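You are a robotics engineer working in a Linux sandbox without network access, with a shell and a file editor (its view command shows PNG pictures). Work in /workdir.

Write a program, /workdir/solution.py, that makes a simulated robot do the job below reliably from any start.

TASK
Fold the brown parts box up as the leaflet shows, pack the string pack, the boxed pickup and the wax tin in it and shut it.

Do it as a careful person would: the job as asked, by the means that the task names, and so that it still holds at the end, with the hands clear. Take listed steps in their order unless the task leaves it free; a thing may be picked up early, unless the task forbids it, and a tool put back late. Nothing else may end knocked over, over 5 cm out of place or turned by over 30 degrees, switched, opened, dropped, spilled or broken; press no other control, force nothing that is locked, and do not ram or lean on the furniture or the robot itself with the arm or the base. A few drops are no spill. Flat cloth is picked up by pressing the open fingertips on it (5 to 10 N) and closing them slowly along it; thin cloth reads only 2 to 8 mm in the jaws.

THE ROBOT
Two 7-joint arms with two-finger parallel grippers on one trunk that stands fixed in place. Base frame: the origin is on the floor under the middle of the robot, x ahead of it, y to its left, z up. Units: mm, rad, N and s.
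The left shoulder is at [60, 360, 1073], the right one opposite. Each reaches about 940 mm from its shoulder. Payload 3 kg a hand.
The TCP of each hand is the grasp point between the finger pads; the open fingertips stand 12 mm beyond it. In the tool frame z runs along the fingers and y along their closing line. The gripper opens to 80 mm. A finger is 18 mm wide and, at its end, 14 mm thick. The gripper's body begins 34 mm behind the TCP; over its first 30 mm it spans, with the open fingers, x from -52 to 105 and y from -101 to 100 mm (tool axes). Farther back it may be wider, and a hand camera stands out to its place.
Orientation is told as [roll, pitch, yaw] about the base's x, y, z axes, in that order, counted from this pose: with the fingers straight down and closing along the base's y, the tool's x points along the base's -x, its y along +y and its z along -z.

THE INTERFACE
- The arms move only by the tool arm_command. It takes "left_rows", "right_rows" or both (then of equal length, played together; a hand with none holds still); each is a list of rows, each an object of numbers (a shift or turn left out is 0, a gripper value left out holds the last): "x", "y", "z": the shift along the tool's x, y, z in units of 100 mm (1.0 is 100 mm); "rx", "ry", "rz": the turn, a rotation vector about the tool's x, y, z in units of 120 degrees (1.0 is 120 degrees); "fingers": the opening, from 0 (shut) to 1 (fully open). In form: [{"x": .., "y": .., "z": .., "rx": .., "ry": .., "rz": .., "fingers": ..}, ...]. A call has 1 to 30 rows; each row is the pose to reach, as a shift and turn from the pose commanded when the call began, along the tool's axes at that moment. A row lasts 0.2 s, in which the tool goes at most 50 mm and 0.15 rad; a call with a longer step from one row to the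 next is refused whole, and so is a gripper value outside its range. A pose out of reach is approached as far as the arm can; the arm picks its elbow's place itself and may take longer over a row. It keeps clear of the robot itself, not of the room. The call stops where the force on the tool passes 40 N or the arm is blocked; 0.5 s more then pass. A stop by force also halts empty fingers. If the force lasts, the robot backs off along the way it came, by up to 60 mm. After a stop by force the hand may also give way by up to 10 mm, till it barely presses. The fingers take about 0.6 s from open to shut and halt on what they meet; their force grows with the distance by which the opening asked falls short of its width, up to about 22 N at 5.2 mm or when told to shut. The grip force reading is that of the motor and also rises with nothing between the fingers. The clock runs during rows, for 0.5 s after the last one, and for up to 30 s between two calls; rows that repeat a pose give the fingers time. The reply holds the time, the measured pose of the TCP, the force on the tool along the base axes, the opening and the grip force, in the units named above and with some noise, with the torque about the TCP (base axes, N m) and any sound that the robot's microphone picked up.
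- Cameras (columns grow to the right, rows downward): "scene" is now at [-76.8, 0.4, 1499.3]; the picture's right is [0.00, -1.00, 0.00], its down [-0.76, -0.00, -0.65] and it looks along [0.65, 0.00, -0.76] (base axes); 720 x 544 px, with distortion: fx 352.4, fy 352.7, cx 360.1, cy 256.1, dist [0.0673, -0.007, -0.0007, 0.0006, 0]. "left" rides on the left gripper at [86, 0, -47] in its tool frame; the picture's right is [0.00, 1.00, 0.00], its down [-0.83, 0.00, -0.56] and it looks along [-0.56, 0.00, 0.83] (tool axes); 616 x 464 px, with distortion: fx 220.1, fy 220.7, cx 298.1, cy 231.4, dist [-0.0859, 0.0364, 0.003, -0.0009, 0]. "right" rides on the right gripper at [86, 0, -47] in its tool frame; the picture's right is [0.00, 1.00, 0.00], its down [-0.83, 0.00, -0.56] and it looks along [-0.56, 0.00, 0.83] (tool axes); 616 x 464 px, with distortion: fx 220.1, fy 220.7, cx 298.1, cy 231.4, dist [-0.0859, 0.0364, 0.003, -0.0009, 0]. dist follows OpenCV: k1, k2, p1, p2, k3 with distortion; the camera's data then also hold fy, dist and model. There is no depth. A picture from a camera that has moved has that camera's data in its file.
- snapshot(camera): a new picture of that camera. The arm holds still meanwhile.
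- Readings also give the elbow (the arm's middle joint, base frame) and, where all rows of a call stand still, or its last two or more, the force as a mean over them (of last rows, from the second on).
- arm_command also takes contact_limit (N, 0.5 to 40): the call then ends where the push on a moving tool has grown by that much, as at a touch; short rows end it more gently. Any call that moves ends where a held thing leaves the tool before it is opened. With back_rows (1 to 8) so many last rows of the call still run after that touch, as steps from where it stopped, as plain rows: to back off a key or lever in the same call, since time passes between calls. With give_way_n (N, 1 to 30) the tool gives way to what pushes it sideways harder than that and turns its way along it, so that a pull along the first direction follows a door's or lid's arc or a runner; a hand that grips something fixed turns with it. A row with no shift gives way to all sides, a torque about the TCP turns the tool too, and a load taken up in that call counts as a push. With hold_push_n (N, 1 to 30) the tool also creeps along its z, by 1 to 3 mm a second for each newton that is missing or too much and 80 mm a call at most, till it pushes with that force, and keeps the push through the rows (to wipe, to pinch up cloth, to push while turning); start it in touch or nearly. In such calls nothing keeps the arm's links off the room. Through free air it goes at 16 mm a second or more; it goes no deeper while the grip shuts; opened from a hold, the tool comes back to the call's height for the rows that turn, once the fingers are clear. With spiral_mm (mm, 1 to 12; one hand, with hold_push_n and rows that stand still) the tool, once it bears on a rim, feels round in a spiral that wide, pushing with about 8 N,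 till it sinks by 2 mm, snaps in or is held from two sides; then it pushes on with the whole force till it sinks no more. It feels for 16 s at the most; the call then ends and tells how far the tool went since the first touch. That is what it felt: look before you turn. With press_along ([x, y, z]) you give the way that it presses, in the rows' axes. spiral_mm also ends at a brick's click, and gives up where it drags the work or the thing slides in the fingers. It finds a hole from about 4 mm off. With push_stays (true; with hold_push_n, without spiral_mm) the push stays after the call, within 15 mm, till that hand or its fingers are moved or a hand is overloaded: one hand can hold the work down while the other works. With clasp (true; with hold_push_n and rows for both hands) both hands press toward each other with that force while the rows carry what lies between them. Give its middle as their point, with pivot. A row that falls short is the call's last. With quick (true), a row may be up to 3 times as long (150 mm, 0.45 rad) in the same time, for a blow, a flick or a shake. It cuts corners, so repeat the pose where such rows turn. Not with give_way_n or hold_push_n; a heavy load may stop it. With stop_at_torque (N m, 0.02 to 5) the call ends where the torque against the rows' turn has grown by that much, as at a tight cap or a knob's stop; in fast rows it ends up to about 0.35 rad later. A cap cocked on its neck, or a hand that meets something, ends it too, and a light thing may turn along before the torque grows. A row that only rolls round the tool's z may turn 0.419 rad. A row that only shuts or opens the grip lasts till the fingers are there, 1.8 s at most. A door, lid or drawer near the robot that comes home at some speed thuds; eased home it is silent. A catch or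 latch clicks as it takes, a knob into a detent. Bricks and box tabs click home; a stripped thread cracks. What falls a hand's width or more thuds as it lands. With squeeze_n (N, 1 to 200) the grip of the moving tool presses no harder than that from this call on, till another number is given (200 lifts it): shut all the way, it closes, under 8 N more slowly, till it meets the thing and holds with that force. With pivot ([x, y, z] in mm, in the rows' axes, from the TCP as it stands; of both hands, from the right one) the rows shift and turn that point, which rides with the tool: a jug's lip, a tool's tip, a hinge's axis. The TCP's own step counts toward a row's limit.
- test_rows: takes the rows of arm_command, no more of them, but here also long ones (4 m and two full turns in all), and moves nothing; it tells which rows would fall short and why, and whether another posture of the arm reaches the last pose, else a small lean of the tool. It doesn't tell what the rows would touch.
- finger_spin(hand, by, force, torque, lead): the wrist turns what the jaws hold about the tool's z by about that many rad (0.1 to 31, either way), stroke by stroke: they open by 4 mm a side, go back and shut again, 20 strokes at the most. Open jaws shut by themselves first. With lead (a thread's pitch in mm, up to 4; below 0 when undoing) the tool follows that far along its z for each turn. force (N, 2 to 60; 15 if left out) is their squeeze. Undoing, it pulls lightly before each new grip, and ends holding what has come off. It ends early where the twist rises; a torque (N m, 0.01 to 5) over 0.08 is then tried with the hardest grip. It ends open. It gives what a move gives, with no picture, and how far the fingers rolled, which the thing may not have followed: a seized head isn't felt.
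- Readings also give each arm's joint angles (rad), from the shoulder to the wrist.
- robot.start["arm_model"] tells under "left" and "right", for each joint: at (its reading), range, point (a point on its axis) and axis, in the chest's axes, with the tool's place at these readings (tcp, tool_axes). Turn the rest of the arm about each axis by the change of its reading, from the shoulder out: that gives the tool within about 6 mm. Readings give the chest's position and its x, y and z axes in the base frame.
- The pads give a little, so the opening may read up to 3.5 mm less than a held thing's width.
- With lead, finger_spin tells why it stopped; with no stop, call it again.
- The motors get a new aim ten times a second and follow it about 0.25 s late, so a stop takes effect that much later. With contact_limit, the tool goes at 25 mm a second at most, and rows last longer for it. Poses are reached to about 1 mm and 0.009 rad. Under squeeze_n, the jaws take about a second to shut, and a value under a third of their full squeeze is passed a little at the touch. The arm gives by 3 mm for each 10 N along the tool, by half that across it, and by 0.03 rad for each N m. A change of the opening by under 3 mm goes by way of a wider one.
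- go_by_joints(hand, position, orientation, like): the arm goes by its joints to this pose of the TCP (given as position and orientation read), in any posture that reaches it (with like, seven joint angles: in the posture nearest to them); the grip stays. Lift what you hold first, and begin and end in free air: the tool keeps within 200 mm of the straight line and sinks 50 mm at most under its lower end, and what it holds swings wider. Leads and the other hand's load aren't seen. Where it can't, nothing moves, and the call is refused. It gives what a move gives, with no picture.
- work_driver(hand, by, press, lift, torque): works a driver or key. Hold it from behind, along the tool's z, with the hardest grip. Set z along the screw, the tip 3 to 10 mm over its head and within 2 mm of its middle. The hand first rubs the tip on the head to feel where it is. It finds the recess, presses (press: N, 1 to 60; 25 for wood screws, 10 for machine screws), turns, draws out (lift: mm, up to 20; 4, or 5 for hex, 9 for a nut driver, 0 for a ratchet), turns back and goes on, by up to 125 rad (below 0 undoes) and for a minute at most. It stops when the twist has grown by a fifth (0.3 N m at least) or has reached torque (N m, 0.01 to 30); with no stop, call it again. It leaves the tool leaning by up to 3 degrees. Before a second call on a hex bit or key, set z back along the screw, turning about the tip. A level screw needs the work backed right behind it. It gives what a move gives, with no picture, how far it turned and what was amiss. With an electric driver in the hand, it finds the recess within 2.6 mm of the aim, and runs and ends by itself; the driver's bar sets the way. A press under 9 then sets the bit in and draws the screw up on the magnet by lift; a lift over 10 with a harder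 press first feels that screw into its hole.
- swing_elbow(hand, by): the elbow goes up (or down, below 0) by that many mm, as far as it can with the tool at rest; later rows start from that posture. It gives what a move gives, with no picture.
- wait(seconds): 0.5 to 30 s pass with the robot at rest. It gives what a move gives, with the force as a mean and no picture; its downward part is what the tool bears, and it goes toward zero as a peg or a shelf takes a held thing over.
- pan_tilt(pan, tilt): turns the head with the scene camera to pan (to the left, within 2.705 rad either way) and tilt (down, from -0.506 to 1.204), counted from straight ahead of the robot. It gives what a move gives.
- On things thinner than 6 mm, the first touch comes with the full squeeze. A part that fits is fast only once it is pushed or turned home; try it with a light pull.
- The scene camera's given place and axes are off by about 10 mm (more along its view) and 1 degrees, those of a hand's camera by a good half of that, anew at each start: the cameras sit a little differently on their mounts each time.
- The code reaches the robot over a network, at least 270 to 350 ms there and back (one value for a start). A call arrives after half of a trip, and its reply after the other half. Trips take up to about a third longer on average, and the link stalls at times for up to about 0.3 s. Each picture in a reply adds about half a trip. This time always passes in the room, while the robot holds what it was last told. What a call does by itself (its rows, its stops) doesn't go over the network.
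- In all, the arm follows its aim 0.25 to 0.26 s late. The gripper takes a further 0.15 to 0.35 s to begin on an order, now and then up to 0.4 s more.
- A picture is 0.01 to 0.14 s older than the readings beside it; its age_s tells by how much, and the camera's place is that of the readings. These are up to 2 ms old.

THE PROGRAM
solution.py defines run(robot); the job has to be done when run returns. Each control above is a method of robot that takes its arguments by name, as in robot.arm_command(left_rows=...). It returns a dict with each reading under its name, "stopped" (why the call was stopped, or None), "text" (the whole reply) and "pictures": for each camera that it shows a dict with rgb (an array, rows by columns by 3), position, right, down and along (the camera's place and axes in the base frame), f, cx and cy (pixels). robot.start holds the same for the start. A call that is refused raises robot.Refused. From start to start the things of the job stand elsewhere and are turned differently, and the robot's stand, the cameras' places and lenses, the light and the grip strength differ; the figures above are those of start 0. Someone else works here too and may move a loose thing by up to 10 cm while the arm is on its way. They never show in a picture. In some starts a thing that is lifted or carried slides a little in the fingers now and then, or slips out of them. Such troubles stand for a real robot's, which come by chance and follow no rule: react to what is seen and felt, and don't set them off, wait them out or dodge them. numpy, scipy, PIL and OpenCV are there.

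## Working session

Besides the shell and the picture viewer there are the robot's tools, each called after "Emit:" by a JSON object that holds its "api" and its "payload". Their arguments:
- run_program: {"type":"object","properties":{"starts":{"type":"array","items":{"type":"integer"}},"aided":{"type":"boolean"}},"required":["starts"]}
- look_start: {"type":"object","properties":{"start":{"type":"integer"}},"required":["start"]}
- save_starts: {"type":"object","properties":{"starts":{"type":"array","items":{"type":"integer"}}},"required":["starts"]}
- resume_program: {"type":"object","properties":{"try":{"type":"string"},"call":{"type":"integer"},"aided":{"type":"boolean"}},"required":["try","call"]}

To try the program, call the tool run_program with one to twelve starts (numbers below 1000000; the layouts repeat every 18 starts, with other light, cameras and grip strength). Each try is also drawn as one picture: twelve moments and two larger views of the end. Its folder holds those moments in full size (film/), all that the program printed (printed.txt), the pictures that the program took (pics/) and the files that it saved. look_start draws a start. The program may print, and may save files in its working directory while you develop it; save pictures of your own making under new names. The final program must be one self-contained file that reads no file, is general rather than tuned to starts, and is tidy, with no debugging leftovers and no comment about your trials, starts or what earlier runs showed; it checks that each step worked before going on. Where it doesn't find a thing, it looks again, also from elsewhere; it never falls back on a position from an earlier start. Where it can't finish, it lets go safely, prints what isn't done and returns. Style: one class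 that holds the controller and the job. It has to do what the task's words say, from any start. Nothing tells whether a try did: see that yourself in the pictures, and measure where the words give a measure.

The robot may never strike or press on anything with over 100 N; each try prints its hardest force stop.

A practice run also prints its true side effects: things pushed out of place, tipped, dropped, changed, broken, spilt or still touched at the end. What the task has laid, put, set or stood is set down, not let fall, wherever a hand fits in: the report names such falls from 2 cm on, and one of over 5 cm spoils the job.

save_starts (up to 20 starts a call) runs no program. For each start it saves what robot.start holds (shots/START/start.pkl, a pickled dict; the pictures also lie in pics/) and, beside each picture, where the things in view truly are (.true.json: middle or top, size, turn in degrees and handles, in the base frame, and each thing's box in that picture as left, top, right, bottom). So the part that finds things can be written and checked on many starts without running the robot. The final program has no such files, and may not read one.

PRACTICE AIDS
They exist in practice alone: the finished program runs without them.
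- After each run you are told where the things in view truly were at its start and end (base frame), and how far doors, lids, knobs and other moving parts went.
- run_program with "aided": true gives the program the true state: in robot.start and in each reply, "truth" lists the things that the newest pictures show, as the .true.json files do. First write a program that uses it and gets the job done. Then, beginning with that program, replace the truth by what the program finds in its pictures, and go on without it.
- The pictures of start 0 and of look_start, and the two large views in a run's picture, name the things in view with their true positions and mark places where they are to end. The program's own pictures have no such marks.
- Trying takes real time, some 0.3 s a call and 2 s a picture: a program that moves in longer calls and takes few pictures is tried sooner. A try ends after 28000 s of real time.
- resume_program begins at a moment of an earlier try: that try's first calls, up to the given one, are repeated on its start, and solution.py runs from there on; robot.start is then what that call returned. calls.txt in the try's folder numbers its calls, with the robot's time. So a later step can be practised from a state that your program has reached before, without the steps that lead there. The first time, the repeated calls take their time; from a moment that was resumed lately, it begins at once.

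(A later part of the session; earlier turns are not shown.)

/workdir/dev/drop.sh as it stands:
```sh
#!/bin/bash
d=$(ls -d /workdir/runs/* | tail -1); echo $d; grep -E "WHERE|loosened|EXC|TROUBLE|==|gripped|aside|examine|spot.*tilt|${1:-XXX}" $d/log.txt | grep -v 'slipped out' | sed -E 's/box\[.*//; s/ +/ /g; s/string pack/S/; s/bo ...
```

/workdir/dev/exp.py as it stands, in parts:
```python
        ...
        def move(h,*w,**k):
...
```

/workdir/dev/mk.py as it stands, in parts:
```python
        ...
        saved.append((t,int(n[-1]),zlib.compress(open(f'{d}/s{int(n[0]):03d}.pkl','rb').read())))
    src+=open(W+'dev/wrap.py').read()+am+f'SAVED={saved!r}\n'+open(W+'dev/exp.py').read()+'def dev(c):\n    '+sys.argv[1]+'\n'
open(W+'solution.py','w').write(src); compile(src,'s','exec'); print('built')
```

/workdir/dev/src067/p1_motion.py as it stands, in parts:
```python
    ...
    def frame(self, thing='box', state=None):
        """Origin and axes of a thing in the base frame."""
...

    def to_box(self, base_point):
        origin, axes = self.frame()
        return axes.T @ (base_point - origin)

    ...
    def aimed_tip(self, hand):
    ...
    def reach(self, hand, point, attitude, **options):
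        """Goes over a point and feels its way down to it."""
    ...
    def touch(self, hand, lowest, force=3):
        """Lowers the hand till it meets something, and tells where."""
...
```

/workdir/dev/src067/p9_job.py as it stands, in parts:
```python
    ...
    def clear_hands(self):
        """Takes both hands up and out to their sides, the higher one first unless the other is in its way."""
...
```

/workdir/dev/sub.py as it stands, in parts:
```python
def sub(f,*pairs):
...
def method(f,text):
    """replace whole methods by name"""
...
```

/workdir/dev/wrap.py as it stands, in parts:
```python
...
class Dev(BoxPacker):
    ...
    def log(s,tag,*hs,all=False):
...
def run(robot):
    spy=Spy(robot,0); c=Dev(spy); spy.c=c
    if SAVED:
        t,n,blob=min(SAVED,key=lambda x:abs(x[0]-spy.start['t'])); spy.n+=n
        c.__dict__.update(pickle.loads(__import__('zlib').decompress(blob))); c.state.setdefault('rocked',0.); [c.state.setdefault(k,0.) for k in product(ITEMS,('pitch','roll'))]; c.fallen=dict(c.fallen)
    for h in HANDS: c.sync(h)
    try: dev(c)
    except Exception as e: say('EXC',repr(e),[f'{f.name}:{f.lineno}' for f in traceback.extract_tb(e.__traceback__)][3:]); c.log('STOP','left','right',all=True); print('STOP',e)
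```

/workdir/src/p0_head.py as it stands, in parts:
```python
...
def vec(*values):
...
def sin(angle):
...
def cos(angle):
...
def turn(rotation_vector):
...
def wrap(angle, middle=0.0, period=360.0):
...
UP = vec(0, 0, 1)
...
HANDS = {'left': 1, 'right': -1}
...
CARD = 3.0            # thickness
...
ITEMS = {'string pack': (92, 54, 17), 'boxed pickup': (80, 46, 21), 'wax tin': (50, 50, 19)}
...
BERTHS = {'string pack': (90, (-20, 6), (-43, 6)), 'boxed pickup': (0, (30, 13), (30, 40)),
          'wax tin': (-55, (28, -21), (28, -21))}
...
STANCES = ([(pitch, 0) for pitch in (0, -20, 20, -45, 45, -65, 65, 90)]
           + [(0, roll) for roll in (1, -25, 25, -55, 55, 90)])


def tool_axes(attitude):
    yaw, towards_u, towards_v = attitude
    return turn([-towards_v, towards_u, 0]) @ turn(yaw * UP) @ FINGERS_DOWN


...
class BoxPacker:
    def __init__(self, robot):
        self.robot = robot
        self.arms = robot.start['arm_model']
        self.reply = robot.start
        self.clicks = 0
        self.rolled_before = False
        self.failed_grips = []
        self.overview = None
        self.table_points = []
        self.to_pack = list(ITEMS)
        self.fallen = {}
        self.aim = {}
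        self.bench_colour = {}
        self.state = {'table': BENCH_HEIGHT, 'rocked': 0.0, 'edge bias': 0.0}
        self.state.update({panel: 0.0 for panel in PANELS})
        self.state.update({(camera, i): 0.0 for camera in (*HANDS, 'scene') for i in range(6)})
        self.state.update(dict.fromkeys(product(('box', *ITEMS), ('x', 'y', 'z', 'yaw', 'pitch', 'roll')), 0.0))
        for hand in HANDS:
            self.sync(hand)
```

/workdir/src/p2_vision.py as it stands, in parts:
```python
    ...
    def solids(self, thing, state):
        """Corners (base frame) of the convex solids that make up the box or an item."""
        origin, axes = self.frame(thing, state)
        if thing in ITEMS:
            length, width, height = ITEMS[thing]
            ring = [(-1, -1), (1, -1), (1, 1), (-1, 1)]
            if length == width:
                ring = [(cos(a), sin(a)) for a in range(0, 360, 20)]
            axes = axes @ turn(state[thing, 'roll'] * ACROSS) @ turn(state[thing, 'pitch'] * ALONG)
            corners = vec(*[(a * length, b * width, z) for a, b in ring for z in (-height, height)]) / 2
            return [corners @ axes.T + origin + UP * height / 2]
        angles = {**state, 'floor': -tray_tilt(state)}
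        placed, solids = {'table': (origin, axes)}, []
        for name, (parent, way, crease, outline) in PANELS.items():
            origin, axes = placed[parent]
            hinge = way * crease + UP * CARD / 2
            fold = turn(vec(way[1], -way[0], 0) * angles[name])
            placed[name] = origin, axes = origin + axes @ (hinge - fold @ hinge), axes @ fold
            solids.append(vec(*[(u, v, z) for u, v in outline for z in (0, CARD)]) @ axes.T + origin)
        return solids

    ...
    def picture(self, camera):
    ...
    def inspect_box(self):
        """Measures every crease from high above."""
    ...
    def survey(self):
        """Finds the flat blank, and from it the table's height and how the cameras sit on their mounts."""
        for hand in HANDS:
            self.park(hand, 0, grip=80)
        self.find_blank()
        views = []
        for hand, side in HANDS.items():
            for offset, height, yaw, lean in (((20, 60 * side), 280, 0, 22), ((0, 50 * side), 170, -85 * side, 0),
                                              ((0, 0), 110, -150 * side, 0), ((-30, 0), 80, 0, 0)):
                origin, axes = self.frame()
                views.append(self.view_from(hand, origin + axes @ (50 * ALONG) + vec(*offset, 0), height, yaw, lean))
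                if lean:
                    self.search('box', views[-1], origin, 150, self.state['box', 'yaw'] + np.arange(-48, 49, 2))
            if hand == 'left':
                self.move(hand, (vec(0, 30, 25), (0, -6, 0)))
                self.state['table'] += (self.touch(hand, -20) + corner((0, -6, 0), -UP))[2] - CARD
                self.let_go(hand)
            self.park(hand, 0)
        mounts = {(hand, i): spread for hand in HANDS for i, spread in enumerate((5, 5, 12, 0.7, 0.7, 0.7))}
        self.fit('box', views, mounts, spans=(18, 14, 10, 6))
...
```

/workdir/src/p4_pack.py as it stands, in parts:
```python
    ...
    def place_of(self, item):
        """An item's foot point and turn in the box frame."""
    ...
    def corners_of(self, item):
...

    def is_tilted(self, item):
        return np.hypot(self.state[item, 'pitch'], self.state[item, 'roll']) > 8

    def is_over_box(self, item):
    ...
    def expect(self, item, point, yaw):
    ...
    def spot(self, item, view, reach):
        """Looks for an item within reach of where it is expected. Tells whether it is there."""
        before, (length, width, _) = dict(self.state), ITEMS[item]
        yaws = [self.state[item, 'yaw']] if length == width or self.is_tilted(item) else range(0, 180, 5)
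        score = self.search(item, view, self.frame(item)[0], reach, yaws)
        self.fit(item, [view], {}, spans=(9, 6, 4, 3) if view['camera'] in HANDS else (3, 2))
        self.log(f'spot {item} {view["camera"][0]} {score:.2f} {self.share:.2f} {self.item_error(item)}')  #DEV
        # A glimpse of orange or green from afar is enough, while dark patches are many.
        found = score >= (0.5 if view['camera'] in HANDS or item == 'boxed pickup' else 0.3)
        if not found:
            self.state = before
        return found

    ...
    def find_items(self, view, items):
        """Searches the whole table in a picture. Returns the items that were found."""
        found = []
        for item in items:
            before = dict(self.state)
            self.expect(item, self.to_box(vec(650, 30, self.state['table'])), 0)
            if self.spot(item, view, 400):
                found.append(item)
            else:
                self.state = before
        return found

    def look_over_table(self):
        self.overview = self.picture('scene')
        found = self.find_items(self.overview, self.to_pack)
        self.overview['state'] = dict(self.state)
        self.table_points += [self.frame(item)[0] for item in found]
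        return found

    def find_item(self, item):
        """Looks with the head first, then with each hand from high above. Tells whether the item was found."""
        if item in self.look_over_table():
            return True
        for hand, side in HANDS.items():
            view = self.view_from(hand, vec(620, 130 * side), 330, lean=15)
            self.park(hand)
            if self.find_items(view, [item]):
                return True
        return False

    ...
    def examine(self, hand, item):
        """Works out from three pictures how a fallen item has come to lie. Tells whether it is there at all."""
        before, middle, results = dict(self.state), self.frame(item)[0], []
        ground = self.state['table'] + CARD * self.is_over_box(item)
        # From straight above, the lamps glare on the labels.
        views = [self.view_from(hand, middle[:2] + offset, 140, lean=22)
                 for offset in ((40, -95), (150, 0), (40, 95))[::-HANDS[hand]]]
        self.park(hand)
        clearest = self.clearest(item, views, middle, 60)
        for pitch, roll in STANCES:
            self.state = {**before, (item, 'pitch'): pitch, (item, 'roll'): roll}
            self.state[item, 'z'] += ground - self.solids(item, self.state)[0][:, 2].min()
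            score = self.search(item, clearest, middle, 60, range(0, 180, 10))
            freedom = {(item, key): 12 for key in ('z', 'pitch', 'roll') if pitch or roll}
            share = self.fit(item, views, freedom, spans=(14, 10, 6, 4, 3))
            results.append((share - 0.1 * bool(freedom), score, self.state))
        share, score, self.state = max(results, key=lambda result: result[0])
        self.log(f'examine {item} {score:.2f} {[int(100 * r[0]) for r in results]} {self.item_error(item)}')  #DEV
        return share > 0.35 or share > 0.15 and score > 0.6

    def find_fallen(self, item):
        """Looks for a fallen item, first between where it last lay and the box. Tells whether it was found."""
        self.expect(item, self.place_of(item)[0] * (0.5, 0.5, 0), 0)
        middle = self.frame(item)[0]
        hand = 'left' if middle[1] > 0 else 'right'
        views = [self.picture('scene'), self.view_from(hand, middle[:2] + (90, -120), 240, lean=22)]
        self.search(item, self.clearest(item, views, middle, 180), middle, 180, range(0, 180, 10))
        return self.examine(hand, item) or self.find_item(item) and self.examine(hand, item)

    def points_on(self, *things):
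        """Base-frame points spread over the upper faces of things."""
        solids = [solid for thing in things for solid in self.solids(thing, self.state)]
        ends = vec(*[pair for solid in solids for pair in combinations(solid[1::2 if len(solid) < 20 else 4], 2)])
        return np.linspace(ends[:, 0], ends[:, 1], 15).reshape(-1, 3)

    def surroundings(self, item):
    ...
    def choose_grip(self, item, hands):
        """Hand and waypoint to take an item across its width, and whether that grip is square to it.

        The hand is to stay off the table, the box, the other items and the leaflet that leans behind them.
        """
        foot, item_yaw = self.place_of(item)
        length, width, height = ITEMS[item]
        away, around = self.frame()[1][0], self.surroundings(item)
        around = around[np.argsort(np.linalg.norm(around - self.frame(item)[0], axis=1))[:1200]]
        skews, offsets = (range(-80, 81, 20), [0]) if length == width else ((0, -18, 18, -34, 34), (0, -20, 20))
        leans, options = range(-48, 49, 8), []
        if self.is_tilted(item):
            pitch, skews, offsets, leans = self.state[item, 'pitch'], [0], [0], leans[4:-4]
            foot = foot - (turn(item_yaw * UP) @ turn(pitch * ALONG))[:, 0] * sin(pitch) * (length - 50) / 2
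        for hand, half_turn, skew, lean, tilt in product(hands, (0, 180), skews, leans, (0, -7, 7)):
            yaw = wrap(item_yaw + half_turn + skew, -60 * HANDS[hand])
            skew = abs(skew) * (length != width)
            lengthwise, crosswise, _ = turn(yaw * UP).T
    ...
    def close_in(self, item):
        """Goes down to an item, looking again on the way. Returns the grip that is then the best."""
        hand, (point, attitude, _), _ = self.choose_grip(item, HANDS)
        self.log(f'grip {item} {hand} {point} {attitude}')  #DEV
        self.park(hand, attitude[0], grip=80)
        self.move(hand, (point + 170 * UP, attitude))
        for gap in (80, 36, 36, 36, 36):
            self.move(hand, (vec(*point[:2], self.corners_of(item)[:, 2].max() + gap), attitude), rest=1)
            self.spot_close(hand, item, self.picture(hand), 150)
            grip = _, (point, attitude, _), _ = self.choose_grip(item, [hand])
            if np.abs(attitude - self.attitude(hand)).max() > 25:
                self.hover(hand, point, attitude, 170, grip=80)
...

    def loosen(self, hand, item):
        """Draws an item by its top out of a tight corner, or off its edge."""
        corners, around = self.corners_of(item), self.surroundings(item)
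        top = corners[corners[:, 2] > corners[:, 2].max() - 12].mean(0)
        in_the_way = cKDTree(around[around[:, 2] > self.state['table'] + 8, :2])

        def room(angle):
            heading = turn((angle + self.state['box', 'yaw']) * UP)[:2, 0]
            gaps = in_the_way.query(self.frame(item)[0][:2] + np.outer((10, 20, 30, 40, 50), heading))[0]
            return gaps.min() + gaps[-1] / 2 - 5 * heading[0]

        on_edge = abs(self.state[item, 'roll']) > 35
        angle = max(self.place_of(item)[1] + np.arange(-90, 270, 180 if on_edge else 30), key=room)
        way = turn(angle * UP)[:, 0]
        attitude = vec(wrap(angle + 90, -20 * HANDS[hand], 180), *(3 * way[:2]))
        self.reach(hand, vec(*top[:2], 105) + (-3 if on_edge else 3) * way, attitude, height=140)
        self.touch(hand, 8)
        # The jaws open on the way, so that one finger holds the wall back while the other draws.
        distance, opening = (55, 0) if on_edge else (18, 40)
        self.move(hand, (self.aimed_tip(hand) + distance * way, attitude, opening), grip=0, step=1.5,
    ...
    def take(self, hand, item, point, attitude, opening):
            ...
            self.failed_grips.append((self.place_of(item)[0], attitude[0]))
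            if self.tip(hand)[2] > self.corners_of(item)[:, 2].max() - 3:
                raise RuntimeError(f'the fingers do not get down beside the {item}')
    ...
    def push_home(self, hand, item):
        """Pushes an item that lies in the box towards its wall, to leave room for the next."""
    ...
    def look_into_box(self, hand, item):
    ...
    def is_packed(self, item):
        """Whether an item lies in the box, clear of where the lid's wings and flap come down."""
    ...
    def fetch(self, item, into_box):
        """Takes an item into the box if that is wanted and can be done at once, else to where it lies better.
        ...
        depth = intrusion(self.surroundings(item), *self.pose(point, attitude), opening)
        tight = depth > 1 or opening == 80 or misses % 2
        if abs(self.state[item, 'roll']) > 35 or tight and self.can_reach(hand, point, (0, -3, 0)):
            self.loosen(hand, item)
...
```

View /tmp/m.png

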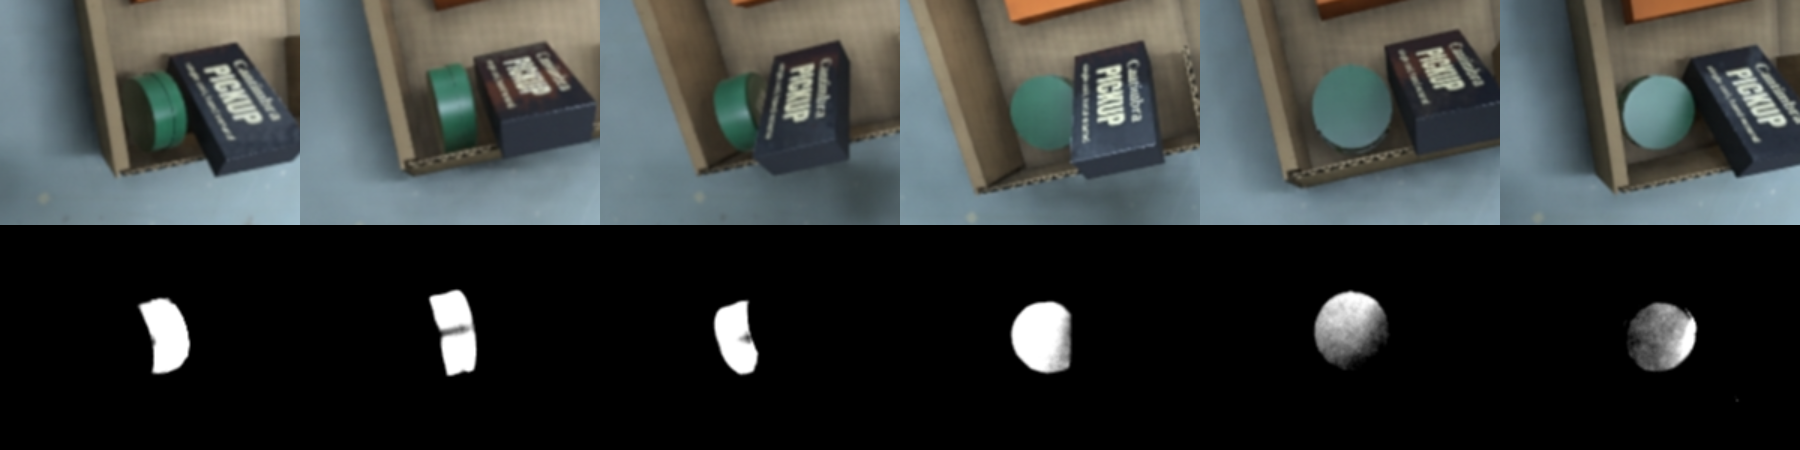

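```bash
cd /workdir; grep -n "to_pack" src/*.py; cat > /tmp/e.py <<'E'
from sub import *
sub('p0',"self.to_pack = list(ITEMS)","self.packed = set()")
sub('p4',"""    def look_over_table(self):
        self.overview = self.picture('scene')
        found = self.find_items(self.overview, self.to_pack)
""","""    def look_over_table(self, sought=None):
        self.overview = self.picture('scene')
        elsewhere = (self.packed | set(self.fallen)) - {sought}
        found = self.find_items(self.overview, [item for item in ITEMS if item not in elsewhere])
""","if item in self.look_over_table():","if item in self.look_over_table(item):",
"""        for pitch, roll in STANCES:
""","""        for pitch, roll in STANCES:
            if is_round(item) and abs(pitch) > STEEP:
                continue
""","return share > 0.35 or share > 0.15 and score > 0.6","return share > 0.35 or score > 0.5",
"""first between where it last lay and the box. Tells whether it was found.\"\"\"""","""first between where it last lay and the box.\"\"\"""",
"""        return self.examine(hand, item) or self.find_item(item) and self.examine(hand, item)
""","""        if not (self.examine(hand, item) or self.find_item(item) and self.examine(hand, item)):
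            raise RuntimeError(f'the {item} is not in sight')

    def review_fall(self):
        \"\"\"Finds out how things lie after a fall, which may have upset what was packed. Returns the uppermost.\"\"\"
        for item in sorted(self.packed):
            yaw, _, home = BERTHS[item]
            self.expect(item, vec(*home, CARD), yaw)
            if not (self.examine('left', item) and self.is_packed(item)):
                self.packed.remove(item)
                self.fallen[item] = 0
        for item in self.fallen:
            self.find_fallen(item)
        item = max(self.fallen, key=self.top_of)
        self.fallen[item] += 1
        return item
""",
"""    def is_tilted(self, item):""","""    def top_of(self, item):
        return self.corners_of(item)[:, 2].max()

    def is_on_edge(self, item):
        return abs(self.state[item, 'roll']) > STEEP

    def is_tilted(self, item):""",
"vec(*point[:2], self.corners_of(item)[:, 2].max() + gap)","vec(*point[:2], max(map(self.top_of, ITEMS)) + gap)",
"> self.corners_of(item)[:, 2].max() - 3","> self.top_of(item) - 3",
"corners[:, 2].max() - 12]","self.top_of(item) - 12]",
"on_edge = abs(self.state[item, 'roll']) > 35","on_edge = self.is_on_edge(item)",
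"if abs(self.state[item, 'roll']) > 35 or","if self.is_on_edge(item) or",
"""        before, (length, width, _) = dict(self.state), ITEMS[item]
        yaws = [self.state[item, 'yaw']] if length == width or""","""        before = dict(self.state)
        yaws = [self.state[item, 'yaw']] if is_round(item) or""",
"[0]) if length == width else","[0]) if is_round(item) else")
sub('p2',"if length == width:","if is_round(thing):")
sub('p0',"""           + [(0, roll) for roll in (1, -25, 25, -55, 55, 90)])
""","""           + [(0, roll) for roll in (1, -25, 25, -55, 55, 90)])
STEEP = 35  # beyond this roll an item is not gripped but tipped over


def is_round(item):
    return ITEMS[item][0] == ITEMS[item][1]
""")
method('p4','''
    def pack(self, wanted):
        """Packs an item, and once more any that a fall upsets on the way."""
        for _ in range(10):
            self.clear_hands()
            item = self.review_fall() if self.fallen else self.find_next()
            # What has fallen into the box is taken up and laid in properly, unless that fails time and again.
            if self.is_packed(item) and (item not in self.fallen or self.fallen[item] > 6):
                hand = 'right'
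            else:
                hand = self.fetch(item, into_box=item == self.next_item() and len(self.fallen) < 2)
            if hand:
                self.stow(hand, item)
            if wanted in self.packed and not self.fallen:
                return
        raise RuntimeError(f'the {wanted} cannot be gripped squarely')
''')
sub('p4',"""    def pack(self, wanted):""","""    def next_item(self):
        return next(item for item in ITEMS if item not in self.packed)

    def find_next(self):
        item = self.next_item()
        if not self.find_item(item):
            raise RuntimeError(f'the {item} is not in sight')
        if self.is_over_box(item):
            self.look_into_box('right', item)
            self.clear_hands()
        return item

    def stow(self, hand, item):
        self.push_home(hand, item)
        self.look_into_box(hand, item)
        if not self.is_packed(item):
            raise RuntimeError(f'the {item} is not in its place in the box')
        self.fallen.pop(item, None)
        self.packed.add(item)

    def pack(self, wanted):""",
"""            if wanted in self.packed and not self.fallen:
""","""            if self.packed.issuperset(due):
""","""        for _ in range(10):
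            self.clear_hands()
""","""        due = list(ITEMS)[:list(ITEMS).index(wanted) + 1]
        for _ in range(10):
            self.clear_hands()
""")
sub('dev/wrap.py',"c.fallen=dict(c.fallen)","c.fallen=dict(c.fallen); c.packed|={i for i in ITEMS if c.is_packed(i)}")
E
dev/py /tmp/e.py; dev/mk.py "expE(c,(),(),(-8,10,2,-18),begin='pack_wax_tin')" 070_start1007:782
```

```text
src/p0_head.py:132:        self.to_pack = list(ITEMS)
src/p4_pack.py:63:        found = self.find_items(self.overview, self.to_pack)
src/p4_pack.py:382:        self.to_pack = self.to_pack[self.to_pack.index(item):]
built
```

Emit:
{"api": "resume_program", "payload": {"try": "070_start1007", "call": 782, "aided": true}}

```text
start 1007: the program ran to its end; ended at 3375 s after 927 calls; force stops 0; side effects: wax tin was let fall 3 cm into its place; picture: runs/072_start1007/film.png
truly, at the start (base frame, mm): brown parts box middle [482.0, 0.0, 741.0], turned 13.0 degrees; string pack middle [689.0, 166.0, 748.0], turned -60.0 degrees; brown parts box inside top [481.0, 2.0, 743.0], turned 13.0 degrees; boxed pickup middle [734.0, 19.0, 750.0], turned -88.0 degrees; wax tin middle [728.0, -135.0, 749.0], turned -3.0 degrees; brown parts box inner wall middle [516.0, -148.0, 741.0], turned to 0.0 degrees (shut 90.0, open 0.0); brown parts box wall top middle [510.0, -121.0, 741.0], turned to -0.0 degrees (shut 90.0, open 0.0); brown parts box right lid wing middle [531.0, 207.0, 741.0], turned to 0.0 degrees (shut 90.0, open 0.0); brown parts box right back ear middle [563.0, 117.0, 741.0], turned to 0.0 degrees (shut 90.0, open 0.0); brown parts box right front ear middle [607.0, -71.0, 741.0], turned to -0.0 degrees (shut 90.0, open 0.0); brown parts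 box front wall middle [504.0, -94.0, 741.0], turned to -0.0 degrees (shut 90.0, open 0.0); brown parts box lid middle [439.0, 182.0, 741.0], turned to 0.0 degrees (shut 90.0, open 0.0); brown parts box back wall middle [460.0, 94.0, 741.0], turned to -0.0 degrees (shut 90.0, open 0.0); brown parts box right side middle [585.0, 24.0, 741.0], turned to -0.0 degrees (shut 90.0, open 0.0); brown parts box left front ear middle [401.0, -119.0, 741.0], turned to -0.0 degrees (shut 90.0, open 0.0); brown parts box lid flap middle [419.0, 266.0, 741.0], turned to 0.0 degrees (shut 90.0, open 0.0)
truly, at the end (base frame, mm): brown parts box middle [410.0, 74.0, 741.0], turned 20.0 degrees; string pack middle [371.0, 64.0, 751.0], turned -65.0 degrees; brown parts box inside top [410.0, 76.0, 743.0], turned 20.0 degrees; boxed pickup middle [432.0, 106.0, 763.0], turned -157.0 degrees; wax tin middle [446.0, 64.0, 752.0], turned 88.0 degrees; brown parts box lid flap middle [330.0, 290.0, 856.0], turned to 49.8 degrees (shut 90.0, open 0.0); brown parts box right lid wing middle [425.0, 254.0, 819.0], turned to 92.1 degrees (shut 90.0, open 0.0); brown parts box lid middle [351.0, 234.0, 802.0], turned to -0.9 degrees (shut 90.0, open 0.0); brown parts box left lid wing middle [282.0, 201.0, 819.0], turned to 91.6 degrees (shut 90.0, open 0.0); brown parts box right back ear middle [437.0, 158.0, 766.0], turned to 89.6 degrees (shut 90.0, open 0.0); brown parts box back wall middle [378.0, 161.0, 754.0], turned to 31.8 degrees (shut 90.0, open 0.0); brown parts box right side middle [487.0, 103.0, 766.0], turned to 89.2 degrees (shut 90.0, open 0.0); brown parts box left back ear middle [336.0, 119.0, 766.0], turned to 90.6 degrees (shut 90.0, open 0.0); pin block middle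 [768.0, 465.0, 749.0], turned -90.0 degrees; brown parts box left side middle [334.0, 46.0, 766.0], turned to 89.2 degrees (shut 90.0, open 0.0); brown parts box wall top middle [434.0, 10.0, 791.0], turned to 90.0 degrees (shut 90.0, open 0.0)
truly, parts that move: brown parts box inner wall turns from 90 (shut) to 0 (open) degrees: 0 at the start, 0 to 89.2 on the way, 89.2 at the end; brown parts box wall top turns from 90 (shut) to 0 (open) degrees: -0 at the start, -0 to 90.3 on the way, 90 at the end; brown parts box right lid wing turns from 90 (shut) to 0 (open) degrees: 0 at the start, 0 to 92.3 on the way, 92.1 at the end; brown parts box right back ear turns from 90 (shut) to 0 (open) degrees: 0 at the start, 0 to 90.3 on the way, 89.6 at the end; brown parts box right front ear turns from 90 (shut) to 0 (open) degrees: -0 at the start, -0 to 89.6 on the way, 89.6 at the end; brown parts box front wall turns from 90 (shut) to 0 (open) degrees: -0 at the start, -0 to 89.4 on the way, 89.4 at the end; brown parts box lid turns from 90 (shut) to 0 (open) degrees: 0 at the start, -1 to 0 on the way, -0.9 at the end; brown parts box back wall turns from 90 (shut) to 0 (open) degrees: -0 at the start, -0 to 32.1 on the way, 31.8 at the end
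pack wax tin: the wax tin slipped out of the fingers
pack wax tin: the boxed pickup slipped out of the fingers
pack wax tin: the fingers do not get behind the boxed pickup
pack wax tin: the fingers do not get behind the boxed pickup
pack wax tin: the fingers do not get behind the boxed pickup
pack wax tin: the fingers do not get behind the boxed pickup
FAILED pack_wax_tin
```

```bash
cd /workdir; sed -i 's/s\/ +\/ \/g;/s\/ +\/ \/g; s\/\\[[-0-9, ]{25,}\\] \/\/;/' dev/drop.sh; dev/drop.sh | grep -v spot
```

```text
/workdir/runs/072_start1007
#794 gripped 48.0 [-0.6 0. 0. ] R[183 -210 6] F[-0 -0 0] g48 
WHERE drop-8 T [59 -42 28] tilt 98 yaw 14 
#817 examine P 0.71 true[55 4 29] err[0.2 -0.8 0.2] y-1 tilt47 p-48 r2 
#825 examine S 0.85 true[-44 9 3] err[-0.0 -1.0 -0.4] y-0 tilt180 
#837 examine T 0.57 true[55 -40 19] err[-0.8 -3.3 0.2] tilt98 p-14 r90 
#849 examine P 0.69 true[55 4 29] err[-0.3 -0.2 1.0] y0 tilt47 p50 r-0 
#861 gripped 45.4 [0.4 0. 0. ] L[63 4 53] F[0 -0 1] g45 
#861 aside [63. 3.3 53.3] [193.4 91.7 53.3] 
#878 examine S 0.85 true[-44 9 3] err[-0.3 -1.3 -0.4] y-1 tilt180 
#890 examine T 0.53 true[54 -40 19] err[-0.7 -1.9 1.8] tilt98 p10 r86 
#904 loosened [ 51.4 -36.5 47.1] -98 L[44 -88 52] F[1 2 3] g0 
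#922 examine S 0.76 true[-42 9 3] err[1.0 -0.5 -0.4] y-1 tilt180 
#934 examine T 0.68 true[55 -41 19] err[-0.7 -1.4 1.3] tilt98 p-9 r85 
#949 loosened [ 57.4 -37. 47.5] 103 R[47 15 44] F[-0 -0 1] g0 
#967 examine S 0.76 true[-43 9 3] err[0.9 -0.6 -0.4] y0 tilt180 
#979 examine T 0.73 true[52 -10 3] err[-0.1 0.1 3.6] tilt180 p-7 r2 
#994 loosened [54.6 -9.9 18. ] 204 L[35 -19 23] F[1 1 5] g40 
#1013 examine S 0.76 true[-42 9 3] err[0.8 -1.7 -0.4] y0 tilt180 
#1025 examine T 0.76 true[14 -28 3] err[-1.4 0.1 -0.5] tilt180 p3 r40 
#1043 loosened [ 9.4 -23.3 31.3] -19 R[58 -40 23] F[-1 1 2] g0 
#1061 examine S 0.75 true[-43 9 3] err[0.7 -1.2 -0.4] y-0 tilt180 
#1073 examine T 0.72 true[55 -38 3] err[-1.6 1.1 -0.4] tilt180 
#1087 loosened [ 54.9 -39.2 22. ] 161 R[36 -33 23] F[1 -1 3] g40 
#1105 examine S 0.76 true[-43 9 3] err[0.4 -1.3 -0.4] y-0 tilt180 
#1117 examine T 0.77 true[35 -30 3] err[-0.5 -0.3 -0.4] tilt180 
#1137 loosened [ 34.4 -30.8 22. ] 132 R[20 -16 24] F[0 -1 4] g40 
#1156 examine S 0.76 true[-42 9 3] err[0.5 -0.8 -0.4] y-0 tilt180 
#1168 examine T 0.76 true[16 -5 3] err[-1.1 0.0 -0.4] tilt180 
#1188 gripped 45.5 [-176.4 -8. -0.5] L[175 121 6] F[-0 -0 -0] g46 
#1210 examine S 0.76 true[-42 10 3] err[0.5 -0.3 -0.4] y-0 tilt180 
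#1218 examine T 0.77 true[16 -5 3] err[-0.9 0.1 -0.4] tilt180 
#1230 examine P 0.84 true[173 124 -0] err[-0.2 -1.0 -0.4] y0 
#1243 gripped 46.4 [-172.1 -8.9 5.8] L[175 125 9] F[-0 0 -0] g46 
TROUBLE RuntimeError('the fingers do not get behind the P') ['pack_wax_tin:1543', 'pack:1531', 'stow:1512', 'push_home:1444']
#1300 loosened [39.3 30.7 24. ] 138 L[24 44 38] F[-0 -0 -0] g40 
#1317 examine S 0.75 true[-43 10 3] err[0.1 -0.7 -0.4] y-0 tilt180 
#1325 examine T 0.78 true[15 -8 3] err[-1.1 -0.9 -0.4] tilt180 
#1337 examine P 0.76 true[33 38 3] err[-0.1 -1.0 -0.4] y-1 
#1351 loosened [31.2 39.1 24. ] 136 L[17 55 25] F[1 -2 5] g40 
#1367 examine S 0.91 true[-42 8 3] err[-0.2 -1.1 -0.4] y0 tilt180 
#1375 examine T 0.77 true[16 -11 3] err[-1.3 -0.3 -0.4] tilt180 
#1388 examine P 0.79 true[29 44 3] err[0.1 -0.6 -0.4] y0 
#1407 loosened [28.2 44.9 24. ] 141 L[12 58 25] F[1 -1 3] g39 
#1426 examine S 0.87 true[-41 5 3] err[-0.3 -1.2 -0.4] y-0 tilt180 
#1434 examine T 0.76 true[20 -15 3] err[-1.2 0.0 -0.4] tilt180 
#1446 examine P 0.79 true[30 42 3] err[0.4 -0.6 -0.4] y-0 
#1465 loosened [29.4 43.4 24. ] 142 L[14 56 26] F[2 -1 3] g39 
#1482 examine S 0.90 true[-40 5 3] err[-0.3 -0.8 -0.4] y-0 tilt180 
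#1490 examine T 0.75 true[23 -18 3] err[-1.0 -0.3 -0.4] tilt180 
#1502 examine P 0.79 true[29 42 3] err[-0.3 -1.0 -0.4] y-0 
#1521 loosened [29.8 43. 24. ] 142 L[13 56 26] F[0 -1 2] g40 
#1538 examine S 0.91 true[-40 4 3] err[-0.2 -0.4 -0.4] y-0 tilt180 
#1546 examine T 0.76 true[26 -22 3] err[0.3 -1.0 2.6] tilt180 p-8 r-0 
#1558 examine P 0.78 true[28 42 3] err[-0.3 -0.2 -0.4] y0 
#1573 loosened [28.3 42.5 24. ] 142 L[12 55 26] F[3 -1 5] g40 
#1590 examine S 0.89 true[-40 3 3] err[0.5 -0.5 -0.4] y-0 tilt180 
#1598 examine T 0.74 true[27 -24 3] err[-1.6 -0.1 -0.8] tilt180 p14 r43 
#1610 examine P 0.81 true[27 42 3] err[-0.3 -0.6 -0.4] y-0 
#1621 gripped 46.6 [-8.4 -1. -6.9] L[7 45 10] F[0 1 -0] g47 
#1621 aside [ 7.1 45.3 10. ] [ 112.1 -275.4 10. ] 
#1640 gripped 45.6 [-8.4 0. 0. ] R[132 -278 6] F[0 -1 1] g46 
TROUBLE RuntimeError('the fingers do not get behind the P') ['pack_wax_tin:1543', 'pack:1531', 'stow:1512', 'push_home:1444']
TROUBLE RuntimeError('the fingers do not get behind the P') ['pack_wax_tin:1543', 'pack:1531', 'stow:1512', 'push_home:1444']
TROUBLE RuntimeError('the fingers do not get behind the P') ['pack_wax_tin:1543', 'pack:1531', 'stow:1512', 'push_home:1444']
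```

```bash
cd /workdir; cat > /tmp/e.py <<'E'
from sub import *
sub('p4',"""            results.append((share - 0.1 * bool(freedom), score, self.state))
""","""            sunk = max(0, ground - 3 - self.corners_of(item)[:, 2].min())
            results.append((share - 0.1 * bool(freedom) - sunk / 25, score, self.state))
""","ground = self.state['table'] + CARD * self.is_over_box(item)","ground = CARD * self.is_over_box(item)",
"ground - self.solids(item, self.state)[0][:, 2].min()","ground - self.corners_of(item)[:, 2].min()",
"ends[:, 1], 15)","ends[:, 1], 25)","[:1200]","[:2000]",
"tight = depth > 1 or","tight = depth > (5 if self.fallen.get(item, 0) > 1 else 1) or",
"""            # What has fallen into the box is taken up and laid in properly, unless that fails time and again.
            if self.is_packed(item) and (item not in self.fallen or self.fallen[item] > 6):
                hand = 'right'
            else:
                hand = self.fetch(item, into_box=item == self.next_item() and len(self.fallen) < 2)
""","""            its_turn = item == self.next_item() and len(self.fallen) < 2
            # What has fallen into the box is taken up and laid in properly, unless that fails time and again.
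            if its_turn and self.is_packed(item) and (item not in self.fallen or self.fallen[item] > 8):
                hand = 'right'
            else:
                hand = self.fetch(item, into_box=its_turn)
""")
method('p4','''
    def loosen(self, hand, item):
        """Draws an item by its top out of a tight corner, or off its edge."""
        corners, on_edge = self.corners_of(item), self.is_on_edge(item)
        top = corners[corners[:, 2] > self.top_of(item) - 12].mean(0)
        angle, distance = self.way_out(item)
        way = turn(angle * UP)[:, 0]
        attitude = vec(wrap(angle + 90, -20 * HANDS[hand], 180), *(3 * way[:2]))
        self.reach(hand, vec(*top[:2], 105) + (-3 if on_edge else 3) * way, attitude, height=140)
        self.touch(hand, 8)
        # The jaws open on the way, so that one finger holds the wall back while the other draws.
        distance, opening = (55, 0) if on_edge else (distance / 2, distance + 3)
        self.move(hand, (self.aimed_tip(hand) + distance * way, attitude, opening), grip=0, step=1.5,
                  hold_push_n=3, press_along=-UP)
        self.log(f'loosened {top} {angle:.0f}', hand)  #DEV
        self.fallen.setdefault(item, 0)
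        self.clear_hands()
        self.inspect_box()
''')
sub('p4',"""    def loosen(self, hand, item):""","""    def way_out(self, item):
        \"\"\"Direction and distance from an item to where there is more room; sideways if it stands on edge.\"\"\"
        foot, yaw = self.place_of(item)
        angles = yaw + np.arange(-90, 270, 180 if self.is_on_edge(item) else 10)
        ways = np.c_[cos(angles), sin(angles)]
        if self.is_over_box(item):
            room = ways @ (BERTHS[item][1] - foot[:2])
            return angles[room.argmax()], np.clip(room.max(), 10, 38)
        around = self.to_box(self.surroundings(item))
        gaps = cKDTree(around[around[:, 2] > 8, :2]).query(foot[:2] + np.linspace(10 * ways, 50 * ways, 5))[0]
        return angles[np.argmax(gaps.min(0) + gaps[-1] / 3 - 5 * ways[:, 0])], 36

    def loosen(self, hand, item):""",
"""        origin, axes = self.frame()
        return (self.solids(item, self.state)[0] - origin) @ axes
""","""        return self.to_box(self.solids(item, self.state)[0])
""","""        origin, axes = self.frame()
        around = (self.surroundings(item) - origin) @ axes
""","""        around = self.to_box(self.surroundings(item))
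""")
sub('p1',"return axes.T @ (base_point - origin)","return (base_points - origin) @ axes","def to_box(self, base_point)","def to_box(self, base_points)")
E
dev/py /tmp/e.py; dev/mk.py "expE(c,(),(),(-8,10),begin='pack_wax_tin')" 070_start1007:782
```

```text
built
```

Emit:
{"api": "resume_program", "payload": {"try": "070_start1007", "call": 782, "aided": true}}

```text
start 1007: the program ran to its end; ended at 5593 s after 2098 calls; force stops 0; side effects: wax tin was let fall 4 cm into its place; picture: runs/073_start1007/film.png
truly, at the start (base frame, mm): brown parts box middle [482.0, 0.0, 741.0], turned 13.0 degrees; string pack middle [689.0, 166.0, 748.0], turned -60.0 degrees; brown parts box inside top [481.0, 2.0, 743.0], turned 13.0 degrees; boxed pickup middle [734.0, 19.0, 750.0], turned -88.0 degrees; wax tin middle [728.0, -135.0, 749.0], turned -3.0 degrees; brown parts box inner wall middle [516.0, -148.0, 741.0], turned to 0.0 degrees (shut 90.0, open 0.0); brown parts box wall top middle [510.0, -121.0, 741.0], turned to -0.0 degrees (shut 90.0, open 0.0); brown parts box right lid wing middle [531.0, 207.0, 741.0], turned to 0.0 degrees (shut 90.0, open 0.0); brown parts box right back ear middle [563.0, 117.0, 741.0], turned to 0.0 degrees (shut 90.0, open 0.0); brown parts box right front ear middle [607.0, -71.0, 741.0], turned to -0.0 degrees (shut 90.0, open 0.0); brown parts box front wall middle [504.0, -94.0, 741.0], turned to -0.0 degrees (shut 90.0, open 0.0); brown parts box lid middle [439.0, 182.0, 741.0], turned to 0.0 degrees (shut 90.0, open 0.0); brown parts box back wall middle [460.0, 94.0, 741.0], turned to -0.0 degrees (shut 90.0, open 0.0); brown parts box right side middle [585.0, 24.0, 741.0],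 turned to -0.0 degrees (shut 90.0, open 0.0); brown parts box left front ear middle [401.0, -119.0, 741.0], turned to -0.0 degrees (shut 90.0, open 0.0); brown parts box lid flap middle [419.0, 266.0, 741.0], turned to 0.0 degrees (shut 90.0, open 0.0)
truly, at the end (base frame, mm): brown parts box middle [517.0, 31.0, 741.0], turned 13.0 degrees; string pack middle [472.0, 31.0, 751.0], turned -77.0 degrees; brown parts box inside top [516.0, 33.0, 743.0], turned 13.0 degrees; boxed pickup middle [678.0, 161.0, 750.0], turned 12.0 degrees; wax tin middle [547.0, 17.0, 752.0], turned 108.0 degrees; brown parts box lid flap middle [465.0, 256.0, 856.0], turned to 49.8 degrees (shut 90.0, open 0.0); brown parts box lid middle [479.0, 197.0, 802.0], turned to -0.9 degrees (shut 90.0, open 0.0); brown parts box right lid wing middle [555.0, 207.0, 819.0], turned to 92.2 degrees (shut 90.0, open 0.0); brown parts box left lid wing middle [406.0, 173.0, 819.0], turned to 91.6 degrees (shut 90.0, open 0.0); brown parts box back wall middle [496.0, 121.0, 755.0], turned to 32.0 degrees (shut 90.0, open 0.0); brown parts box right back ear middle [555.0, 110.0, 766.0], turned to 90.2 degrees (shut 90.0, open 0.0); brown parts box left back ear middle [449.0, 85.0, 766.0], turned to 90.6 degrees (shut 90.0, open 0.0); pin block middle [768.0, 465.0, 749.0], turned -90.0 degrees; brown parts box wall top middle [532.0, -36.0, 791.0], turned to 89.8 degrees (shut 90.0, open 0.0); brown parts box front wall middle [533.0, -39.0, 766.0], turned to 89.4 degrees (shut 90.0, open 0.0); brown parts box inner wall middle [531.0, -32.0, 766.0], turned to 89.3 degrees (shut 90.0, open 0.0)
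truly, parts that move: brown parts box inner wall turns from 90 (shut) to 0 (open) degrees: 0 at the start, 0 to 89.3 on the way, 89.3 at the end; brown parts box wall top turns from 90 (shut) to 0 (open) degrees: -0 at the start, -0 to 90.3 on the way, 89.8 at the end; brown parts box right lid wing turns from 90 (shut) to 0 (open) degrees: 0 at the start, 0 to 92.3 on the way, 92.2 at the end; brown parts box right back ear turns from 90 (shut) to 0 (open) degrees: 0 at the start, 0 to 90.3 on the way, 90.2 at the end; brown parts box right front ear turns from 90 (shut) to 0 (open) degrees: -0 at the start, -0 to 89.6 on the way, 89.6 at the end; brown parts box front wall turns from 90 (shut) to 0 (open) degrees: -0 at the start, -0 to 89.4 on the way, 89.4 at the end; brown parts box lid turns from 90 (shut) to 0 (open) degrees: 0 at the start, -0.9 to 0 on the way, -0.9 at the end; brown parts box back wall turns from 90 (shut) to 0 (open) degrees: -0 at the start, -0 to 32.1 on the way, 32 at the end
pack wax tin: the wax tin slipped out of the fingers
pack wax tin: the fingers do not get down beside the wax tin
pack wax tin: the wax tin cannot be gripped squarely
pack wax tin: the wax tin cannot be gripped squarely
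pack wax tin: the wax tin cannot be gripped squarely
pack wax tin: the wax tin cannot be gripped squarely
FAILED pack_wax_tin
```

```bash
cd /workdir; dev/drop.sh | grep -v "spot\|examine S"
```

```text
/workdir/runs/073_start1007
#794 gripped 48.2 [-0.6 0. 0. ] R[183 -209 7] F[-0 0 1] g48 
WHERE drop-8 T [45 -43 28] tilt 98 yaw 85 
#817 examine P 0.71 true[56 3 29] err[-0.1 -1.1 0.2] y0 tilt47 p-48 r1 
#837 examine T 0.59 true[41 -42 19] err[-1.1 -11.6 -4.8] tilt98 p15 r65 
#849 examine P 0.74 true[56 3 29] err[-0.2 -0.1 0.9] y-0 tilt47 p-49 r0 
#860 gripped 47.8 [ 0.8 15.9 7.2] L[62 3 48] F[-0 2 0] g48 
#860 aside [61.8 3.9 48.7] [193.4 91.6 48.7] 
#889 examine T 0.53 true[41 -42 19] err[-0.1 -0.9 1.5] tilt98 p-13 r84 
#904 loosened [ 39.4 -39.1 47.2] 107 R[25 11 43] F[0 -0 -0] g0 
#934 examine T 0.75 true[41 -9 3] err[-0.9 -0.1 -0.4] tilt180 
#955 loosened [41.2 -8.8 22. ] 228 L[33 -17 24] F[1 0 4] g21 
#985 examine T 0.77 true[30 -21 3] err[-1.0 0.5 -0.4] tilt180 
#1000 loosened [ 28.2 -20.6 22. ] 237 L[23 -27 23] F[1 1 3] g12 
#1031 examine T 0.76 true[26 -30 3] err[-0.4 0.6 -0.4] tilt180 
TROUBLE RuntimeError('the fingers do not get down beside the T') ['pack_wax_tin:1547', 'pack:1533', 'fetch:1483', 'take:1334']
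#1071 examine T 0.76 true[26 -31 3] err[-1.0 0.6 -0.4] tilt180 
#1086 loosened [ 23.3 -29.7 22. ] 418 L[28 -24 23] F[-2 -1 4] g13 
#1116 examine T 0.76 true[33 -19 3] err[-1.0 -0.7 -0.4] tilt180 
#1131 loosened [ 34.2 -17.6 22. ] 209 L[28 -21 23] F[0 0 3] g12 
#1162 examine T 0.76 true[27 -22 3] err[-0.6 0.7 -0.4] tilt180 
#1177 loosened [ 24.8 -21. 22. ] 359 L[32 -23 23] F[-1 -0 4] g12 
#1207 examine T 0.76 true[40 -23 3] err[-0.8 0.6 -0.4] tilt180 
#1222 loosened [ 41.1 -22.8 22. ] 169 L[32 -22 23] F[2 -0 2] g16 
#1252 examine T 0.76 true[25 -20 3] err[-1.1 0.8 -0.4] tilt180 
#1266 loosened [ 26. -19.7 22. ] 328 L[33 -24 23] F[-1 1 6] g13 
#1295 examine T 0.77 true[30 -25 3] err[-1.2 -0.2 -0.4] tilt180 
#1310 loosened [ 27.3 -23.5 22. ] 79 L[28 -16 23] F[-1 -0 4] g13 
#1338 examine T 0.76 true[31 -18 3] err[-1.8 0.0 -0.4] tilt180 
#1353 loosened [ 32.9 -18.3 22. ] 208 L[27 -22 23] F[1 -0 2] g13 
#1384 examine T 0.76 true[28 -22 3] err[-0.8 0.3 -0.4] tilt180 
#1398 loosened [ 24.7 -19.9 22. ] 338 L[32 -23 23] F[-1 -0 4] g13 
#1427 examine T 0.77 true[29 -22 3] err[-0.8 0.3 -0.4] tilt180 
#1442 loosened [ 30.9 -21.6 22. ] 167 L[24 -20 23] F[1 -2 4] g13 
#1472 examine T 0.78 true[18 -20 3] err[-0.6 0.1 -0.4] tilt180 
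#1487 loosened [ 15.1 -18.6 22. ] 348 R[25 -21 23] F[-2 1 2] g16 
TROUBLE RuntimeError('the T cannot be gripped squarely') ['pack_wax_tin:1547', 'pack:1538']
#1524 examine T 0.76 true[31 -22 3] err[-1.3 1.4 -0.4] tilt180 
#1539 loosened [ 32.5 -21.9 22. ] 167 L[26 -20 23] F[1 -0 3] g13 
#1569 examine T 0.76 true[20 -19 3] err[-0.5 0.2 -0.4] tilt180 
#1585 loosened [ 16.9 -18. 22. ] 349 L[25 -19 23] F[-1 1 4] g14 
#1615 examine T 0.76 true[28 -21 3] err[-1.3 0.7 -0.4] tilt180 
#1630 loosened [ 27.8 -19.8 22. ] 277 L[30 -28 23] F[1 3 4] g13 
#1661 examine T 0.76 true[30 -34 3] err[0.5 -0.4 2.9] tilt180 p-2 r-4 
#1687 loosened [ 29.7 -34.8 18.7] 98 R[30 -26 23] F[0 -1 3] g16 
#1718 examine T 0.77 true[28 -18 3] err[-1.2 0.4 -0.4] tilt180 
#1733 loosened [ 28.8 -17.2 22. ] 257 L[28 -26 23] F[1 1 2] g12 
#1764 examine T 0.76 true[26 -30 3] err[-0.8 0.9 -0.4] tilt180 
#1779 loosened [ 23.4 -29.3 22. ] 418 L[27 -24 23] F[-2 2 7] g13 
#1809 examine T 0.76 true[31 -21 3] err[-1.5 0.3 -0.4] tilt180 
#1824 loosened [ 32.8 -19.8 22. ] 197 L[26 -23 23] F[1 0 3] g12 
#1855 examine T 0.77 true[26 -24 3] err[-1.2 0.5 -0.4] tilt180 
#1870 loosened [ 26.2 -21.8 22. ] 387 L[32 -18 23] F[-2 -1 4] g13 
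#1901 examine T 0.76 true[36 -20 3] err[-1.7 1.0 -0.4] tilt180 
#1916 loosened [ 37.8 -19.9 22. ] 188 L[31 -21 23] F[1 1 5] g13 
#1947 examine T 0.76 true[27 -23 3] err[-1.4 0.5 -0.4] tilt180 
#1962 loosened [ 25.7 -21. 22. ] 357 L[34 -21 23] F[-1 1 4] g13 
TROUBLE RuntimeError('the T cannot be gripped squarely') ['pack_wax_tin:1547', 'pack:1538']
#1999 examine T 0.76 true[37 -23 3] err[-1.0 0.5 -0.4] tilt180 
#2014 loosened [ 37.8 -23. 22. ] 169 L[32 -22 23] F[2 -1 3] g12 
#2044 examine T 0.77 true[25 -22 3] err[-0.4 0.1 -0.4] tilt180 
#2059 loosened [ 22.4 -20.3 22. ] 358 L[29 -21 23] F[-1 0 3] g13 
#2089 examine T 0.77 true[36 -24 3] err[-1.0 -0.4 -0.4] tilt180 
#2104 loosened [ 37.1 -23.6 22. ] 168 L[30 -24 23] F[2 0 4] g12 
#2134 examine T 0.76 true[23 -21 3] err[-0.7 0.2 -0.4] tilt180 
#2149 loosened [ 24.9 -21.5 22. ] 368 R[32 -21 23] F[0 -1 4] g12 
#2179 examine T 0.76 true[25 -22 3] err[-0.7 0.4 -0.4] tilt180 
#2194 loosened [ 21.7 -20.4 22. ] 357 L[28 -21 23] F[-2 -0 4] g12 
#2224 examine T 0.76 true[37 -22 3] err[-1.2 0.6 -0.4] tilt180 
#2239 loosened [ 35.2 -20.2 22. ] 187 L[28 -22 23] F[1 1 4] g13 
#2270 examine T 0.76 true[28 -25 3] err[-0.7 -0.1 -0.4] tilt180 
#2284 loosened [ 29.4 -22.6 22. ] 127 L[25 -17 23] F[1 -2 4] g13 
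#2314 examine T 0.77 true[25 -19 3] err[-0.6 0.3 -0.4] tilt180 
#2328 loosened [ 22.1 -16.9 22. ] 327 L[28 -21 23] F[-2 0 4] g13 
#2357 examine T 0.77 true[33 -24 3] err[-1.3 0.9 -0.4] tilt180 
#2371 loosened [ 34.1 -23.9 22. ] 158 L[28 -22 23] F[2 -0 4] g13 
#2400 examine T 0.77 true[21 -21 3] err[-0.8 -0.1 -0.4] tilt180 
#2415 loosened [ 18.8 -19.2 22. ] 346 L[27 -21 23] F[-2 1 5] g13 
TROUBLE RuntimeError('the T cannot be gripped squarely') ['pack_wax_tin:1547', 'pack:1538']
#2452 examine T 0.77 true[23 -21 3] err[-1.2 0.4 -0.4] tilt180 
#2467 loosened [ 20.9 -20.4 22. ] 357 L[28 -21 23] F[-1 0 4] g12 
#2497 examine T 0.76 true[35 -23 3] err[-1.2 -0.3 -0.4] tilt180 
#2512 loosened [ 36. -21.8 22. ] 179 L[29 -22 23] F[1 -0 4] g13 
#2542 examine T 0.76 true[23 -22 3] err[-0.5 0.2 -0.4] tilt180 
#2557 loosened [ 20.9 -21.5 22. ] 368 L[29 -20 23] F[-1 1 4] g13 
#2587 examine T 0.76 true[33 -20 3] err[-1.1 1.2 -0.4] tilt180 
#2602 loosened [ 34.6 -20.6 22. ] 188 L[28 -22 23] F[1 -1 4] g12 
#2633 examine T 0.77 true[22 -23 3] err[-0.4 0.3 -0.4] tilt180 
#2648 loosened [ 19.4 -21.8 22. ] 367 L[28 -21 23] F[-0 1 3] g13 
#2678 examine T 0.75 true[31 -22 3] err[-1.1 0.1 -0.4] tilt180 
#2693 loosened [ 29.1 -19.8 22. ] 227 L[25 -26 23] F[1 -0 2] g14 
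#2724 examine T 0.77 true[25 -29 3] err[-1.4 0.4 -0.4] tilt180 
#2739 loosened [ 27.3 -27.2 22. ] 88 L[28 -19 23] F[-1 -0 4] g13 
#2767 examine T 0.77 true[27 -23 3] err[-0.6 0.3 -0.4] tilt180 
#2781 loosened [ 28.2 -21.5 22. ] 108 R[27 -14 23] F[-0 -1 2] g13 
#2811 examine T 0.77 true[26 -18 3] err[-0.8 -0.1 -0.4] tilt180 
#2825 loosened [ 24. -16.6 22. ] 307 L[29 -23 23] F[-0 -0 3] g13 
#2855 examine T 0.78 true[32 -27 3] err[-0.9 0.4 -0.4] tilt180 
#2869 loosened [ 33.3 -25.5 22. ] 138 L[28 -21 23] F[1 -1 4] g13 
TROUBLE RuntimeError('the T cannot be gripped squarely') ['pack_wax_tin:1547', 'pack:1538']
```

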